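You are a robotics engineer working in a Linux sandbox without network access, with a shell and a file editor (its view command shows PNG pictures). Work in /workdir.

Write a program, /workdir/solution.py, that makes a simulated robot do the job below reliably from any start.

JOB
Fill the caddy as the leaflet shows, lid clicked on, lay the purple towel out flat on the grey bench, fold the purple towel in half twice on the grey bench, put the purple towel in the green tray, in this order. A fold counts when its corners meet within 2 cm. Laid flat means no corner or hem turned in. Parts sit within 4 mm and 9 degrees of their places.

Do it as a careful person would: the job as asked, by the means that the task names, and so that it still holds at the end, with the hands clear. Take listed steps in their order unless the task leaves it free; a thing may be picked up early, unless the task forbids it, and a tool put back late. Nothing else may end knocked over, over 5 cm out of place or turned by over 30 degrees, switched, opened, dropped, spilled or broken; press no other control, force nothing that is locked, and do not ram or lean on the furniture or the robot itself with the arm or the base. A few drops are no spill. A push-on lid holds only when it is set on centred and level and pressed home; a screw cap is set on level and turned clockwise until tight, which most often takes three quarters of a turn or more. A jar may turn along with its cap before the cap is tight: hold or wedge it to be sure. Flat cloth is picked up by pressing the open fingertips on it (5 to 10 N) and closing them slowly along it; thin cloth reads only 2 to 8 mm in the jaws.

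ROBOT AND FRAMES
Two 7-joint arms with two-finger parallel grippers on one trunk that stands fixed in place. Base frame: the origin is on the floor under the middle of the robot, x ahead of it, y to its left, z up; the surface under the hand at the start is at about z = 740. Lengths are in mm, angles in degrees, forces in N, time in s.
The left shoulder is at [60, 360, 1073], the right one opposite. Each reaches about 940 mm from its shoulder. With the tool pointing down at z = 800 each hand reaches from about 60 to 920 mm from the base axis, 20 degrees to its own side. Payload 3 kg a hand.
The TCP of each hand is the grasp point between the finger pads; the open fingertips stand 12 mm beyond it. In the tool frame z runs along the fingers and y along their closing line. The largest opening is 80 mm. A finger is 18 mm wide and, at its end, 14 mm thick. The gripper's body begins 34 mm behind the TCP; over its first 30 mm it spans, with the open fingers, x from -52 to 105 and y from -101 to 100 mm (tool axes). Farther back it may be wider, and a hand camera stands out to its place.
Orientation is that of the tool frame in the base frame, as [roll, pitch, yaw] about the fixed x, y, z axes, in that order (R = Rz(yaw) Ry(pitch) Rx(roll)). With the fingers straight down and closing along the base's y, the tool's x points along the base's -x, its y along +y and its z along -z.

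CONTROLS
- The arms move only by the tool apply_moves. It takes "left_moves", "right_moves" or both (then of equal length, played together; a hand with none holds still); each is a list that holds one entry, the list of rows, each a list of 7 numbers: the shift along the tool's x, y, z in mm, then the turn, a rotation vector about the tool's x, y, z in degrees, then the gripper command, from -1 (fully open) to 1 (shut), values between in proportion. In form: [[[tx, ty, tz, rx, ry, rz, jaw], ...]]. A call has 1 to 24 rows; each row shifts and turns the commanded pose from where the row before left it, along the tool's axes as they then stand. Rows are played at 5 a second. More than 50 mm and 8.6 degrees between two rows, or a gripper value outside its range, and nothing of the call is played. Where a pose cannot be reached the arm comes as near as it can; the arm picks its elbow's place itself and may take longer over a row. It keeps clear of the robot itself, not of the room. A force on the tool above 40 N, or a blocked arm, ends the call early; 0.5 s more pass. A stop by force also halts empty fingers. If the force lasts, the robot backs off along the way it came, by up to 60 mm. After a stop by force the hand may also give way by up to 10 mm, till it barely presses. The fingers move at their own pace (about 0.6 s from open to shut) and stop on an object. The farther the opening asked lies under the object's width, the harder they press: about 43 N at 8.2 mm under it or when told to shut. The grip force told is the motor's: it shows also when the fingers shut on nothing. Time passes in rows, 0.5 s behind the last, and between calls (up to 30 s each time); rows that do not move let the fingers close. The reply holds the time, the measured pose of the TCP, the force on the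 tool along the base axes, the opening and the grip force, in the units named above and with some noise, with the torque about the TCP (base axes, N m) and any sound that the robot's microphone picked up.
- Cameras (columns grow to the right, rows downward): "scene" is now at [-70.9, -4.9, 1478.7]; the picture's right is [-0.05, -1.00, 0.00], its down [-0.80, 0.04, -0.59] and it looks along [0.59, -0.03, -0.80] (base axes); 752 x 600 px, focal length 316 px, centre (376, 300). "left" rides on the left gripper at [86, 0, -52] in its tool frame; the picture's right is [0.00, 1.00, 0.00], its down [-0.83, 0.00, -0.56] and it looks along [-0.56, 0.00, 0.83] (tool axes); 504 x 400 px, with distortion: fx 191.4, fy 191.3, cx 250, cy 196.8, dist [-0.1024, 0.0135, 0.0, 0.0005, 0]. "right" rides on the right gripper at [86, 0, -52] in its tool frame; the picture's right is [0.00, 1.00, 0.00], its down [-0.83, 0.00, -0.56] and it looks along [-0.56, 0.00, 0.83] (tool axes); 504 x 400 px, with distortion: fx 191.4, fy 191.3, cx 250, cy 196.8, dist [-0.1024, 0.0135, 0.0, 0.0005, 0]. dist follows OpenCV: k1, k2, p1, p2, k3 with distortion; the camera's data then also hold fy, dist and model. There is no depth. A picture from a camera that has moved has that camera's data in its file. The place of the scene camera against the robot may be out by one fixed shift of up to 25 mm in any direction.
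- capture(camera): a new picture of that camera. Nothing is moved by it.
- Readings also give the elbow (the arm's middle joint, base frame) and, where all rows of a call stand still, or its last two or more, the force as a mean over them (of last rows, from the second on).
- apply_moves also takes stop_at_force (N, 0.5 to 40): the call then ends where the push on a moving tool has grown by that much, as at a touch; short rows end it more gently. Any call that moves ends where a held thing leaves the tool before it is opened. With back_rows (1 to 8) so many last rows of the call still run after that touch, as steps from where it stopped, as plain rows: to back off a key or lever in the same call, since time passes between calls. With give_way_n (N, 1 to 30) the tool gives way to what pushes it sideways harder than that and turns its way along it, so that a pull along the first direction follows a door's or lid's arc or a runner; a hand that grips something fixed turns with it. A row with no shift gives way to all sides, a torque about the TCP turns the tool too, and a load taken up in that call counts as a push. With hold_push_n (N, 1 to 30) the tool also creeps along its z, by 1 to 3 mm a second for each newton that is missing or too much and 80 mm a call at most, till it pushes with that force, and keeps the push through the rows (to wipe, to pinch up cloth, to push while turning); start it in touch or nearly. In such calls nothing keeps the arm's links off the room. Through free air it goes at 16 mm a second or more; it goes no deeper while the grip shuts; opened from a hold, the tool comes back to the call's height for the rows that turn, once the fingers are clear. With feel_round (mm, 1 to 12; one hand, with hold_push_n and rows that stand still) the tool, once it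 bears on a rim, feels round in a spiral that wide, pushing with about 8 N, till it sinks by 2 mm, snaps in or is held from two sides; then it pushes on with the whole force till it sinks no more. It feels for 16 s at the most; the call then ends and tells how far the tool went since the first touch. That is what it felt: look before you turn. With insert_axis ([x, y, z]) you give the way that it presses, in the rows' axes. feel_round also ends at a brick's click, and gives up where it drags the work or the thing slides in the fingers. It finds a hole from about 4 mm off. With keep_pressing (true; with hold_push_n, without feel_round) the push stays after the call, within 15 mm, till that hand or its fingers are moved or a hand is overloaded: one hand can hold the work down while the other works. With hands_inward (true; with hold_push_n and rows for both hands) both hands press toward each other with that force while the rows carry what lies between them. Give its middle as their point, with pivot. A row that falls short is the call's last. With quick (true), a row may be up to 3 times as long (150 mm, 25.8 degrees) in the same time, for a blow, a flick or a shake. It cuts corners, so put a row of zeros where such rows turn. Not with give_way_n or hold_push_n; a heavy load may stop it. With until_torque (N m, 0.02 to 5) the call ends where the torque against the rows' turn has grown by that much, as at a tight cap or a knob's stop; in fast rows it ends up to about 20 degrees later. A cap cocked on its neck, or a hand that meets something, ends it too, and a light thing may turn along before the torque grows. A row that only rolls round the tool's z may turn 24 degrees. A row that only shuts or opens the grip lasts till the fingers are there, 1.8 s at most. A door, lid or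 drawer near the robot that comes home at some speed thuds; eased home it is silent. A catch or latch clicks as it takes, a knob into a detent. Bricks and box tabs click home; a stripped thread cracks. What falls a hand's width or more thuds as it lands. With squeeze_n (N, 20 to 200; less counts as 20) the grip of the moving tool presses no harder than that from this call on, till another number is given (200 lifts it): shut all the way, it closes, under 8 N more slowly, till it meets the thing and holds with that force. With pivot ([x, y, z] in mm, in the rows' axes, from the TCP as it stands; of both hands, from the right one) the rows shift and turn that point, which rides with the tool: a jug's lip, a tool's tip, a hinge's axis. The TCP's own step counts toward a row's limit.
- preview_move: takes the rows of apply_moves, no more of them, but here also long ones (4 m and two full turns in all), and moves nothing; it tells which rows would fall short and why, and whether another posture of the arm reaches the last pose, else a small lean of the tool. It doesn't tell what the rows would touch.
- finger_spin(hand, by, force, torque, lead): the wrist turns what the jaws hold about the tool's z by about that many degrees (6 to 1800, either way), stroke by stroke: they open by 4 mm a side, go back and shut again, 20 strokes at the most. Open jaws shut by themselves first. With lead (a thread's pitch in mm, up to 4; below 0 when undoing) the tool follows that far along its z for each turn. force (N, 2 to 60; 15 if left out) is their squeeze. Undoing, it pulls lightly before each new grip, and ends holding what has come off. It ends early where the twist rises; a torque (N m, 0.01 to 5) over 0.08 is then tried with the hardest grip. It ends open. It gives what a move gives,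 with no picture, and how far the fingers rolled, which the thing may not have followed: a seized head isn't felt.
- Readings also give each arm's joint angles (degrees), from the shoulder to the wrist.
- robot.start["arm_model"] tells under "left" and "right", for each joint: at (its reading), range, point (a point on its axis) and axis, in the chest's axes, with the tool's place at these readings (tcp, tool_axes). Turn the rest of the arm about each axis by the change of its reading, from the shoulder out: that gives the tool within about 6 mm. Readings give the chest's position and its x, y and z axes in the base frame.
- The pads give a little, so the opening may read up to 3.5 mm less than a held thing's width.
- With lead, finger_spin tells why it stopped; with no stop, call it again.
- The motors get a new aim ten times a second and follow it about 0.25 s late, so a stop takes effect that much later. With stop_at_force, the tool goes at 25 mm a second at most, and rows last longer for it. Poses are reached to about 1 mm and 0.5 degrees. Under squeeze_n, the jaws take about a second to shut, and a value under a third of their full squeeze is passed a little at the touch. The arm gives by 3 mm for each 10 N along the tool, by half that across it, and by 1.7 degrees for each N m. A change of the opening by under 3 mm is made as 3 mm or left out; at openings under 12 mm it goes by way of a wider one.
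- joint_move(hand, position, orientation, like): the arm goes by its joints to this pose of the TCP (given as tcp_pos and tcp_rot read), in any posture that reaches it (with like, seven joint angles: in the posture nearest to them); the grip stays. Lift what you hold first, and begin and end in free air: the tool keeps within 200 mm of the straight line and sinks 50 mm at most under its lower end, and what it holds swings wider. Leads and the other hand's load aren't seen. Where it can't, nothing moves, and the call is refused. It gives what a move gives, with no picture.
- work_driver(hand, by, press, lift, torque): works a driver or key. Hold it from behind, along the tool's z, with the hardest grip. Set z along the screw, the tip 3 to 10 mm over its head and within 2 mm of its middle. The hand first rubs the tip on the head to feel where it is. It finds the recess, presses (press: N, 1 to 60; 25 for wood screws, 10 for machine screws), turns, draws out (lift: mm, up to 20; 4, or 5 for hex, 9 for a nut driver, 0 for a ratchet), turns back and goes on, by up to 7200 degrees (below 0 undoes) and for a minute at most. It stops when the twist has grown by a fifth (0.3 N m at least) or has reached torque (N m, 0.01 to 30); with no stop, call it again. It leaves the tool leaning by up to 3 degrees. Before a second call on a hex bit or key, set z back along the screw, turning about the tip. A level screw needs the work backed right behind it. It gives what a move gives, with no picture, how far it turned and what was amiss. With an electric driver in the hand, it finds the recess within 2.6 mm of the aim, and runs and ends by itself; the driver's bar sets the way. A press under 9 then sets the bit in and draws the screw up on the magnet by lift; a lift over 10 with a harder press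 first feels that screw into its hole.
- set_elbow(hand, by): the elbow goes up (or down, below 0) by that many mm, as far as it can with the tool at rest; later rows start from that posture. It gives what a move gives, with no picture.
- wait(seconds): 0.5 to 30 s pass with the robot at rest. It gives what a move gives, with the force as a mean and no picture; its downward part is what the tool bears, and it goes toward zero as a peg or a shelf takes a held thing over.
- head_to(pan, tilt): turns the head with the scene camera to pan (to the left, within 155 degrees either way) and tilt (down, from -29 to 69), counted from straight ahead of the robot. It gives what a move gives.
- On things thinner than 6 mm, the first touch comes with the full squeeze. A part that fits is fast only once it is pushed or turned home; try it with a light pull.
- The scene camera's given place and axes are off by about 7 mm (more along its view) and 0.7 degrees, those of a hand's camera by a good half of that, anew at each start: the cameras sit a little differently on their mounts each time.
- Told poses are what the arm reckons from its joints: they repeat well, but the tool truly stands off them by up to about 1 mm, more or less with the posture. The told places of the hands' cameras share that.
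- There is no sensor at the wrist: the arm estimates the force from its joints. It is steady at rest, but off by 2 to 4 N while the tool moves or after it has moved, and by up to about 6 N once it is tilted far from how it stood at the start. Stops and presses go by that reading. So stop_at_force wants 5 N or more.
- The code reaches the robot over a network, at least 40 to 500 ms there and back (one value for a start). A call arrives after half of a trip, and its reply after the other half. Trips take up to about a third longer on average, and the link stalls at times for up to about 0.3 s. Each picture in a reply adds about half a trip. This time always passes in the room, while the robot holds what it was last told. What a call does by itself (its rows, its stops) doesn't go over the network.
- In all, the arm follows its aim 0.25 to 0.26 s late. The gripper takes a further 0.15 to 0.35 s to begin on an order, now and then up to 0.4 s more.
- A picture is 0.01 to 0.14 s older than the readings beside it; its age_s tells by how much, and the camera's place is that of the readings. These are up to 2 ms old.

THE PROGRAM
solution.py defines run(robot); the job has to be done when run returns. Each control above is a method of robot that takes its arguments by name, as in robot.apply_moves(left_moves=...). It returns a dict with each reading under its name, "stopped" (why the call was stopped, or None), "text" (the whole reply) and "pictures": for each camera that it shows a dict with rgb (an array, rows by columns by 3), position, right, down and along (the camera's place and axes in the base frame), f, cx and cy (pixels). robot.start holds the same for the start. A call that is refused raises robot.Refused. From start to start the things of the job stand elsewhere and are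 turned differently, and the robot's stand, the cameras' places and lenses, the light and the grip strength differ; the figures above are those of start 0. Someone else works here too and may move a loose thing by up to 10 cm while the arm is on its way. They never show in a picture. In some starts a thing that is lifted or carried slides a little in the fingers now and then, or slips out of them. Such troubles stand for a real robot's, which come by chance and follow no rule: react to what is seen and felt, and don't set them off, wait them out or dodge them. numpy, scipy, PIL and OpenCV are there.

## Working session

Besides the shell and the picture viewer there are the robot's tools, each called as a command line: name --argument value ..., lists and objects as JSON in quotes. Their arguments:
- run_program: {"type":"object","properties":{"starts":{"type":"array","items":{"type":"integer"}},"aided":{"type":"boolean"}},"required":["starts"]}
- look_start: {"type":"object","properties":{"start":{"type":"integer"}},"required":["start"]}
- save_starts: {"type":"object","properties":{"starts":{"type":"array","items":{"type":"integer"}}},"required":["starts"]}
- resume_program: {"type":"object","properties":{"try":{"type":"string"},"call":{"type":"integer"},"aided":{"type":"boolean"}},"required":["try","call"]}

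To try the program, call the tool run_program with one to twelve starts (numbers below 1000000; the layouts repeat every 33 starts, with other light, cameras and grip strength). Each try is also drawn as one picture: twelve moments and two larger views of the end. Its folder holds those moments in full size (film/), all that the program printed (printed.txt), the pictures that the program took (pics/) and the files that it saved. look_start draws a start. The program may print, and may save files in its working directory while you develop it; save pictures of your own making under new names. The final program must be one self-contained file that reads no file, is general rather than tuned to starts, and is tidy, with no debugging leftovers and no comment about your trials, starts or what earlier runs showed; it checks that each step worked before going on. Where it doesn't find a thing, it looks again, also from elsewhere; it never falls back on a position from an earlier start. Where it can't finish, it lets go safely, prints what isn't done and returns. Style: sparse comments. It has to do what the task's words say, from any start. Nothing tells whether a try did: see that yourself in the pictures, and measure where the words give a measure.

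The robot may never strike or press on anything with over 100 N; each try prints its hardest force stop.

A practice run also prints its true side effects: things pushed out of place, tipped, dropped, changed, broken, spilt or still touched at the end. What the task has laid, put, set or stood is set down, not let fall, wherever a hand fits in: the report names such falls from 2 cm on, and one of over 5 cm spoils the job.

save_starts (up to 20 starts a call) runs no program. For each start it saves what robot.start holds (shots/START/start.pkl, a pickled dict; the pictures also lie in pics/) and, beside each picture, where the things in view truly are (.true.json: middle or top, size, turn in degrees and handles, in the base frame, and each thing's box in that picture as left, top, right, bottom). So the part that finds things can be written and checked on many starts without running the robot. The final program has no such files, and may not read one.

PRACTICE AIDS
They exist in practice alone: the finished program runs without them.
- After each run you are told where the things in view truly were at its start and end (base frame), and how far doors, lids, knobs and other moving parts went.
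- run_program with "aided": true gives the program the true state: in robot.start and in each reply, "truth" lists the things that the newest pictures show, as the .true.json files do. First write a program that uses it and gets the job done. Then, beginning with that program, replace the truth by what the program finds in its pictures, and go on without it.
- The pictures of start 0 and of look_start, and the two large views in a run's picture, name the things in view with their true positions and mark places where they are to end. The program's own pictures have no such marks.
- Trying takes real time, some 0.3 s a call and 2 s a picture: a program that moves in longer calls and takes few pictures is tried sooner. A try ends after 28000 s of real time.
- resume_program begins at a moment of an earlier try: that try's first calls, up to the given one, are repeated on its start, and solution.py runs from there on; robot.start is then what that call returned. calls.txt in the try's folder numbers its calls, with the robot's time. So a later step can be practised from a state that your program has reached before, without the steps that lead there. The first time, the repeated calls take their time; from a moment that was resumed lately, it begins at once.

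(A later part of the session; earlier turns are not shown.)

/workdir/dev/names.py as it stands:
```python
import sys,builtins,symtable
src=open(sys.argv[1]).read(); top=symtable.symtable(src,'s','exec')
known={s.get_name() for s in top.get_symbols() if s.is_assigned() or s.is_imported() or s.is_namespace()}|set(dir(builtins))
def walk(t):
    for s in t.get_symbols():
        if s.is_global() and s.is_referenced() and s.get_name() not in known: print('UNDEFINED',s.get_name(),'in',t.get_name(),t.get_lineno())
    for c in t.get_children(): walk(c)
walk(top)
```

run_program --starts '[563,577,588,590,591,574]' --aided true

```text
start 563: the program ran to its end; ended at 239 s after 125 calls; force stops 0; side effects: ct towel is still touched; picture: runs/101_start563/film.png
truly, at the start (base frame, mm): hand cream jar middle [453.0, -173.0, 765.0], turned -90.0 degrees; nail oil bottle middle [467.0, -333.0, 781.0], turned 31.0 degrees; sanding block middle [312.0, -219.0, 760.0], turned -17.0 degrees; nail file middle [316.0, -275.0, 805.0], turned -90.0 degrees; cuticle stick middle [317.0, -312.0, 805.0], turned -90.0 degrees; dotting pen middle [318.0, -352.0, 806.0], turned -90.0 degrees; dusting brush middle [399.0, -278.0, 787.0], turned -48.0 degrees; cream jar lid middle [388.0, -213.0, 754.0], turned -90.0 degrees; purple towel middle [444.0, 48.0, 754.0], its own corners [[460.0, 60.0, 743.0], [557.0, -28.0, 746.0], [390.0, -109.0, 743.0], [325.0, 146.0, 743.0]], 48% lying open; grey bench top [648.0, 52.0, 740.0], turned -90.0 degrees; green tray top [485.0, 397.0, 744.0], turned -112.0 degrees; wooden caddy middle [558.0, -253.0, 762.0], turned -90.0 degrees; caddy work board middle [453.0, -253.0, 755.0], turned -90.0 degrees; caddy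 leaflet middle [792.0, 26.0, 873.0], turned -79.0 degrees; laundry bin middle [800.0, -341.0, 770.0], turned -89.0 degrees; green tray middle [485.0, 397.0, 749.0], turned -112.0 degrees
truly, at the end (base frame, mm): hand cream jar middle [453.0, -173.0, 765.0], turned -90.0 degrees; sanding block middle [312.0, -219.0, 760.0], turned -17.0 degrees; nail file middle [316.0, -275.0, 805.0], turned -90.0 degrees; cuticle stick middle [317.0, -312.0, 805.0], turned -90.0 degrees; dotting pen middle [318.0, -352.0, 806.0], turned -90.0 degrees; dusting brush middle [399.0, -278.0, 787.0], turned -48.0 degrees; cream jar lid middle [388.0, -213.0, 754.0], turned -90.0 degrees; purple towel middle [443.0, 30.0, 747.0], its own corners [[350.0, 165.0, 743.0], [358.0, -90.0, 743.0], [388.0, -120.0, 743.0], [356.0, 135.0, 749.0]], 49% lying open; grey bench top [648.0, 52.0, 740.0], turned -90.0 degrees; green tray top [485.0, 397.0, 744.0], turned -112.0 degrees; caddy work board middle [453.0, -253.0, 755.0], turned -90.0 degrees; green tray middle [485.0, 397.0, 749.0], turned -112.0 degrees; wooden caddy middle [558.0, -253.0, 762.0], turned -90.0 degrees; caddy leaflet middle [792.0, 26.0, 873.0], turned -79.0 degrees; pink t-shirt middle [762.0, 486.0, 775.0], its own corners (two of the hem, then the upper outer ends) [[786.0, 426.0, 741.0], [739.0, 476.0, 741.0], [772.0, 593.0, 741.0], [800.0, 510.0, 741.0]], the middle of its top edge [783.0, 502.0, 817.0], 17% lying open
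capped

start 577: the program ran to its end; ended at 152 s after 83 calls; force stops 0; side effects: none; picture: runs/101_start577/film.png
truly, at the start (base frame, mm): hand cream jar middle [453.0, -173.0, 765.0], turned -90.0 degrees; nail oil bottle middle [464.0, -225.0, 781.0], turned 93.0 degrees; sanding block middle [304.0, -177.0, 760.0], turned -81.0 degrees; nail file middle [316.0, -275.0, 805.0], turned -90.0 degrees; cuticle stick middle [317.0, -312.0, 805.0], turned -90.0 degrees; dotting pen middle [318.0, -352.0, 806.0], turned -90.0 degrees; dusting brush middle [394.0, -278.0, 787.0], turned -144.0 degrees; cream jar lid middle [388.0, -213.0, 754.0], turned -90.0 degrees; purple towel middle [444.0, 48.0, 754.0], its own corners [[460.0, 60.0, 743.0], [557.0, -28.0, 746.0], [390.0, -109.0, 743.0], [325.0, 146.0, 743.0]], 48% lying open; grey bench top [648.0, 52.0, 740.0], turned -90.0 degrees; green tray top [457.0, 389.0, 744.0], turned -75.0 degrees; caddy leaflet middle [800.0, 59.0, 873.0], turned -109.0 degrees; wooden caddy middle [558.0, -253.0, 762.0], turned -90.0 degrees; caddy work board middle [453.0, -253.0, 755.0], turned -90.0 degrees; green tray middle [457.0, 389.0, 749.0], turned -75.0 degrees; pink t-shirt middle [762.0, 486.0, 775.0], its own corners (two of the hem, then the upper outer ends) [[786.0, 426.0, 741.0], [739.0, 476.0, 741.0], [772.0, 593.0, 741.0], [800.0, 510.0, 741.0]], the middle of its top edge [783.0, 502.0, 817.0], 17% lying open
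truly, at the end (base frame, mm): hand cream jar middle [453.0, -173.0, 765.0], turned -90.0 degrees; nail oil bottle middle [464.0, -225.0, 781.0], turned 93.0 degrees; sanding block middle [304.0, -177.0, 760.0], turned -81.0 degrees; nail file middle [316.0, -275.0, 805.0], turned -90.0 degrees; cuticle stick middle [317.0, -312.0, 805.0], turned -90.0 degrees; dotting pen middle [318.0, -352.0, 806.0], turned -90.0 degrees; dusting brush middle [394.0, -278.0, 787.0], turned -144.0 degrees; cream jar lid middle [388.0, -213.0, 754.0], turned -90.0 degrees; purple towel middle [455.0, 395.0, 756.0], its own corners [[395.0, 319.0, 766.0], [400.0, 320.0, 747.0], [393.0, 309.0, 752.0], [396.0, 301.0, 758.0]], 28% lying open; grey bench top [648.0, 52.0, 740.0], turned -90.0 degrees; green tray top [457.0, 389.0, 744.0], turned -75.0 degrees; green tray middle [457.0, 389.0, 749.0], turned -75.0 degrees; caddy work board middle [453.0, -253.0, 755.0], turned -90.0 degrees; wooden caddy middle [558.0, -253.0, 762.0], turned -90.0 degrees; pink t-shirt middle [762.0, 486.0, 775.0], its own corners (two of the hem, then the upper outer ends) [[786.0, 426.0, 741.0], [739.0, 476.0, 741.0], [772.0, 593.0, 741.0], [800.0, 510.0, 741.0]], the middle of its top edge [783.0, 502.0, 817.0], 17% lying open
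Done.

start 588: the program ran to its end; ended at 235 s after 109 calls; force stops 0; side effects: none; picture: runs/101_start588/film.png
truly, at the start (base frame, mm): hand cream jar middle [418.0, -259.0, 765.0], turned 179.0 degrees; nail oil bottle middle [453.0, -348.0, 781.0], turned -90.0 degrees; sanding block middle [323.0, -285.0, 760.0], turned -90.0 degrees; nail file middle [316.0, -375.0, 805.0], turned -90.0 degrees; cuticle stick middle [317.0, -412.0, 805.0], turned -90.0 degrees; dotting pen middle [318.0, -452.0, 806.0], turned -90.0 degrees; dusting brush middle [367.0, -401.0, 787.0], turned 69.0 degrees; cream jar lid middle [388.0, -313.0, 754.0], turned -90.0 degrees; purple towel middle [444.0, -52.0, 754.0], its own corners [[460.0, -40.0, 743.0], [557.0, -128.0, 746.0], [390.0, -209.0, 743.0], [326.0, 46.0, 743.0]], 48% lying open; grey bench top [648.0, -48.0, 740.0], turned -90.0 degrees; green tray top [430.0, 278.0, 744.0], turned -89.0 degrees; caddy work board middle [453.0, -353.0, 755.0], turned -90.0 degrees; wooden caddy middle [558.0, -353.0, 762.0], turned -90.0 degrees; green tray middle [430.0, 278.0, 749.0], turned -89.0 degrees; caddy leaflet middle [783.0, -108.0, 873.0], turned -93.0 degrees
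truly, at the end (base frame, mm): hand cream jar middle [418.0, -259.0, 765.0], turned 179.0 degrees; nail oil bottle middle [453.0, -348.0, 781.0], turned -90.0 degrees; sanding block middle [323.0, -285.0, 760.0], turned -90.0 degrees; nail file middle [316.0, -375.0, 805.0], turned -90.0 degrees; cuticle stick middle [317.0, -412.0, 805.0], turned -90.0 degrees; dotting pen middle [318.0, -452.0, 806.0], turned -90.0 degrees; dusting brush middle [367.0, -401.0, 787.0], turned 69.0 degrees; cream jar lid middle [388.0, -313.0, 754.0], turned -90.0 degrees; purple towel middle [455.0, -70.0, 747.0], its own corners [[374.0, 77.0, 743.0], [359.0, -186.0, 746.0], [394.0, -217.0, 743.0], [377.0, 48.0, 750.0]], 52% lying open; grey bench top [648.0, -48.0, 740.0], turned -90.0 degrees; green tray top [430.0, 278.0, 744.0], turned -89.0 degrees; caddy leaflet middle [783.0, -108.0, 873.0], turned -93.0 degrees; wooden caddy middle [558.0, -353.0, 762.0], turned -90.0 degrees; caddy work board middle [453.0, -353.0, 755.0], turned -90.0 degrees; green tray middle [430.0, 278.0, 749.0], turned -89.0 degrees; pink t-shirt middle [762.0, 386.0, 775.0], its own corners (two of the hem, then the upper outer ends) [[786.0, 326.0, 741.0], [739.0, 376.0, 741.0], [772.0, 493.0, 741.0], [800.0, 410.0, 741.0]], the middle of its top edge [783.0, 402.0, 817.0], 17% lying open
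capped

start 590: the program ran to its end; ended at 177 s after 84 calls; force stops 0; side effects: none; picture: runs/101_start590/film.png
truly, at the start (base frame, mm): hand cream jar middle [467.0, -212.0, 765.0], turned 164.0 degrees; nail oil bottle middle [478.0, -355.0, 781.0], turned 103.0 degrees; sanding block middle [299.0, -250.0, 760.0], turned -40.0 degrees; nail file middle [316.0, -325.0, 805.0], turned -90.0 degrees; cuticle stick middle [317.0, -362.0, 805.0], turned -90.0 degrees; dotting pen middle [318.0, -402.0, 806.0], turned -90.0 degrees; dusting brush middle [420.0, -347.0, 787.0], turned 30.0 degrees; cream jar lid middle [388.0, -263.0, 754.0], turned -90.0 degrees; purple towel middle [444.0, -2.0, 754.0], its own corners [[460.0, 10.0, 743.0], [557.0, -78.0, 746.0], [390.0, -159.0, 743.0], [326.0, 96.0, 743.0]], 48% lying open; grey bench top [648.0, 2.0, 740.0], turned -90.0 degrees; green tray top [525.0, 277.0, 744.0], turned -92.0 degrees; caddy work board middle [453.0, -303.0, 755.0], turned -90.0 degrees; wooden caddy middle [558.0, -303.0, 762.0], turned -90.0 degrees; green tray middle [525.0, 277.0, 749.0], turned -92.0 degrees; caddy leaflet middle [820.0, -77.0, 873.0], turned -76.0 degrees; laundry bin middle [773.0, -434.0, 770.0], turned -88.0 degrees
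truly, at the end (base frame, mm): hand cream jar middle [467.0, -212.0, 765.0], turned 164.0 degrees; nail oil bottle middle [478.0, -355.0, 781.0], turned 103.0 degrees; sanding block middle [299.0, -250.0, 760.0], turned -40.0 degrees; nail file middle [316.0, -325.0, 805.0], turned -90.0 degrees; cuticle stick middle [317.0, -362.0, 805.0], turned -90.0 degrees; dotting pen middle [318.0, -402.0, 806.0], turned -90.0 degrees; dusting brush middle [420.0, -347.0, 787.0], turned 30.0 degrees; cream jar lid middle [388.0, -263.0, 754.0], turned -90.0 degrees; purple towel middle [527.0, 282.0, 756.0], its own corners [[445.0, 225.0, 768.0], [451.0, 219.0, 747.0], [446.0, 214.0, 752.0], [453.0, 208.0, 762.0]], 27% lying open; grey bench top [648.0, 2.0, 740.0], turned -90.0 degrees; green tray top [525.0, 277.0, 744.0], turned -92.0 degrees; caddy work board middle [453.0, -303.0, 755.0], turned -90.0 degrees; wooden caddy middle [558.0, -303.0, 762.0], turned -90.0 degrees; green tray middle [525.0, 277.0, 749.0], turned -92.0 degrees; pink t-shirt middle [762.0, 436.0, 775.0], its own corners (two of the hem, then the upper outer ends) [[786.0, 376.0, 741.0], [739.0, 426.0, 741.0], [772.0, 543.0, 741.0], [800.0, 460.0, 741.0]], the middle of its top edge [783.0, 452.0, 817.0], 17% lying open
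Done.

start 591: the program ran to its end; ended at 178 s after 82 calls; force stops 0; side effects: none; picture: runs/101_start591/film.png
truly, at the start (base frame, mm): hand cream jar middle [453.0, -273.0, 765.0], turned -90.0 degrees; nail oil bottle middle [475.0, -346.0, 781.0], turned -3.0 degrees; sanding block middle [302.0, -250.0, 760.0], turned 22.0 degrees; nail file middle [316.0, -375.0, 805.0], turned -90.0 degrees; cuticle stick middle [317.0, -412.0, 805.0], turned -90.0 degrees; dotting pen middle [318.0, -452.0, 806.0], turned -90.0 degrees; dusting brush middle [402.0, -390.0, 787.0], turned 138.0 degrees; cream jar lid middle [388.0, -313.0, 754.0], turned -90.0 degrees; purple towel middle [444.0, -52.0, 754.0], its own corners [[460.0, -40.0, 743.0], [557.0, -128.0, 746.0], [390.0, -209.0, 743.0], [326.0, 46.0, 743.0]], 48% lying open; grey bench top [648.0, -48.0, 740.0], turned -90.0 degrees; green tray top [523.0, 235.0, 744.0], turned -88.0 degrees; caddy work board middle [453.0, -353.0, 755.0], turned -90.0 degrees; wooden caddy middle [558.0, -353.0, 762.0], turned -90.0 degrees; green tray middle [523.0, 235.0, 749.0], turned -88.0 degrees
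truly, at the end (base frame, mm): hand cream jar middle [453.0, -273.0, 765.0], turned -90.0 degrees; nail oil bottle middle [475.0, -346.0, 781.0], turned -3.0 degrees; sanding block middle [302.0, -250.0, 760.0], turned 22.0 degrees; nail file middle [316.0, -375.0, 805.0], turned -90.0 degrees; cuticle stick middle [317.0, -412.0, 805.0], turned -90.0 degrees; dotting pen middle [318.0, -452.0, 806.0], turned -90.0 degrees; dusting brush middle [402.0, -390.0, 787.0], turned 138.0 degrees; cream jar lid middle [388.0, -313.0, 754.0], turned -90.0 degrees; purple towel middle [516.0, 238.0, 756.0], its own corners [[435.0, 197.0, 767.0], [436.0, 187.0, 747.0], [423.0, 181.0, 749.0], [425.0, 178.0, 761.0]], 27% lying open; grey bench top [648.0, -48.0, 740.0], turned -90.0 degrees; green tray top [523.0, 235.0, 744.0], turned -88.0 degrees; caddy work board middle [453.0, -353.0, 755.0], turned -90.0 degrees; wooden caddy middle [558.0, -353.0, 762.0], turned -90.0 degrees; green tray middle [523.0, 235.0, 749.0], turned -88.0 degrees; pink t-shirt middle [762.0, 386.0, 775.0], its own corners (two of the hem, then the upper outer ends) [[786.0, 326.0, 741.0], [739.0, 376.0, 741.0], [772.0, 493.0, 741.0], [800.0, 410.0, 741.0]], the middle of its top edge [783.0, 402.0, 817.0], 17% lying open; caddy leaflet middle [757.0, -129.0, 873.0], turned -93.0 degrees
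Done.

start 574: the program ran to its end; ended at 154 s after 81 calls; force stops 0; side effects: none; picture: runs/101_start574/film.png
truly, at the start (base frame, mm): hand cream jar middle [453.0, -173.0, 765.0], turned -90.0 degrees; nail oil bottle middle [373.0, -287.0, 781.0], turned 59.0 degrees; sanding block middle [327.0, -433.0, 752.0], turned -169.0 degrees; nail file middle [316.0, -275.0, 805.0], turned -90.0 degrees; cuticle stick middle [317.0, -312.0, 805.0], turned -90.0 degrees; dotting pen middle [318.0, -352.0, 806.0], turned -90.0 degrees; dusting brush middle [400.0, -344.0, 787.0], turned 45.0 degrees; cream jar lid middle [373.0, -170.0, 754.0], turned -9.0 degrees; purple towel middle [444.0, 48.0, 754.0], its own corners [[460.0, 60.0, 743.0], [557.0, -28.0, 746.0], [390.0, -109.0, 743.0], [325.0, 146.0, 743.0]], 48% lying open; grey bench top [648.0, 52.0, 740.0], turned -90.0 degrees; green tray top [441.0, 337.0, 744.0], turned -73.0 degrees; wooden caddy middle [558.0, -253.0, 762.0], turned -90.0 degrees; caddy leaflet middle [769.0, -17.0, 873.0], turned -84.0 degrees; laundry bin middle [805.0, -369.0, 770.0], turned -88.0 degrees; caddy work board middle [453.0, -253.0, 755.0], turned -90.0 degrees; green tray middle [441.0, 337.0, 749.0], turned -73.0 degrees
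truly, at the end (base frame, mm): hand cream jar middle [453.0, -173.0, 765.0], turned -90.0 degrees; nail oil bottle middle [373.0, -287.0, 781.0], turned 59.0 degrees; sanding block middle [327.0, -433.0, 752.0], turned -169.0 degrees; nail file middle [316.0, -275.0, 805.0], turned -90.0 degrees; cuticle stick middle [317.0, -312.0, 805.0], turned -90.0 degrees; dotting pen middle [318.0, -352.0, 806.0], turned -90.0 degrees; dusting brush middle [400.0, -344.0, 787.0], turned 45.0 degrees; cream jar lid middle [373.0, -170.0, 754.0], turned -9.0 degrees; purple towel middle [429.0, 344.0, 757.0], its own corners [[356.0, 277.0, 770.0], [364.0, 265.0, 747.0], [367.0, 254.0, 750.0], [368.0, 268.0, 762.0]], 27% lying open; grey bench top [648.0, 52.0, 740.0], turned -90.0 degrees; green tray top [441.0, 337.0, 744.0], turned -73.0 degrees; caddy work board middle [453.0, -253.0, 755.0], turned -90.0 degrees; green tray middle [441.0, 337.0, 749.0], turned -73.0 degrees; wooden caddy middle [558.0, -253.0, 762.0], turned -90.0 degrees; pink t-shirt middle [762.0, 486.0, 775.0], its own corners (two of the hem, then the upper outer ends) [[786.0, 426.0, 741.0], [739.0, 476.0, 741.0], [772.0, 593.0, 741.0], [800.0, 510.0, 741.0]], the middle of its top edge [783.0, 502.0, 817.0], 17% lying open
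Done.
```

```bash
cd /workdir; cp bak/solution_1756.py solution.py
```

```text
(no output)
```

```bash
cd /workdir; cp bak/src_1756/*.py src/; cmp solution.py runs/100_start528/solution.py && cmp solution.py <(cat src/*.py) && echo "solution.py is the build of the last ten tries"; python3 -m py_compile solution.py; python3 dev/names.py solution.py; grep -nE "open\(|truth|pickle|SHORTER|capped" solution.py; tail -5 solution.py
```

```text
solution.py is the build of the last ten tries
            stage(rig, room).run()
        except (Trouble, robot.Refused) as trouble:
            undone.append(f"{name}: {trouble}")
    stand_clear(rig, room)
    say("Not done: " + "; ".join(undone) if undone else "Done.")
```

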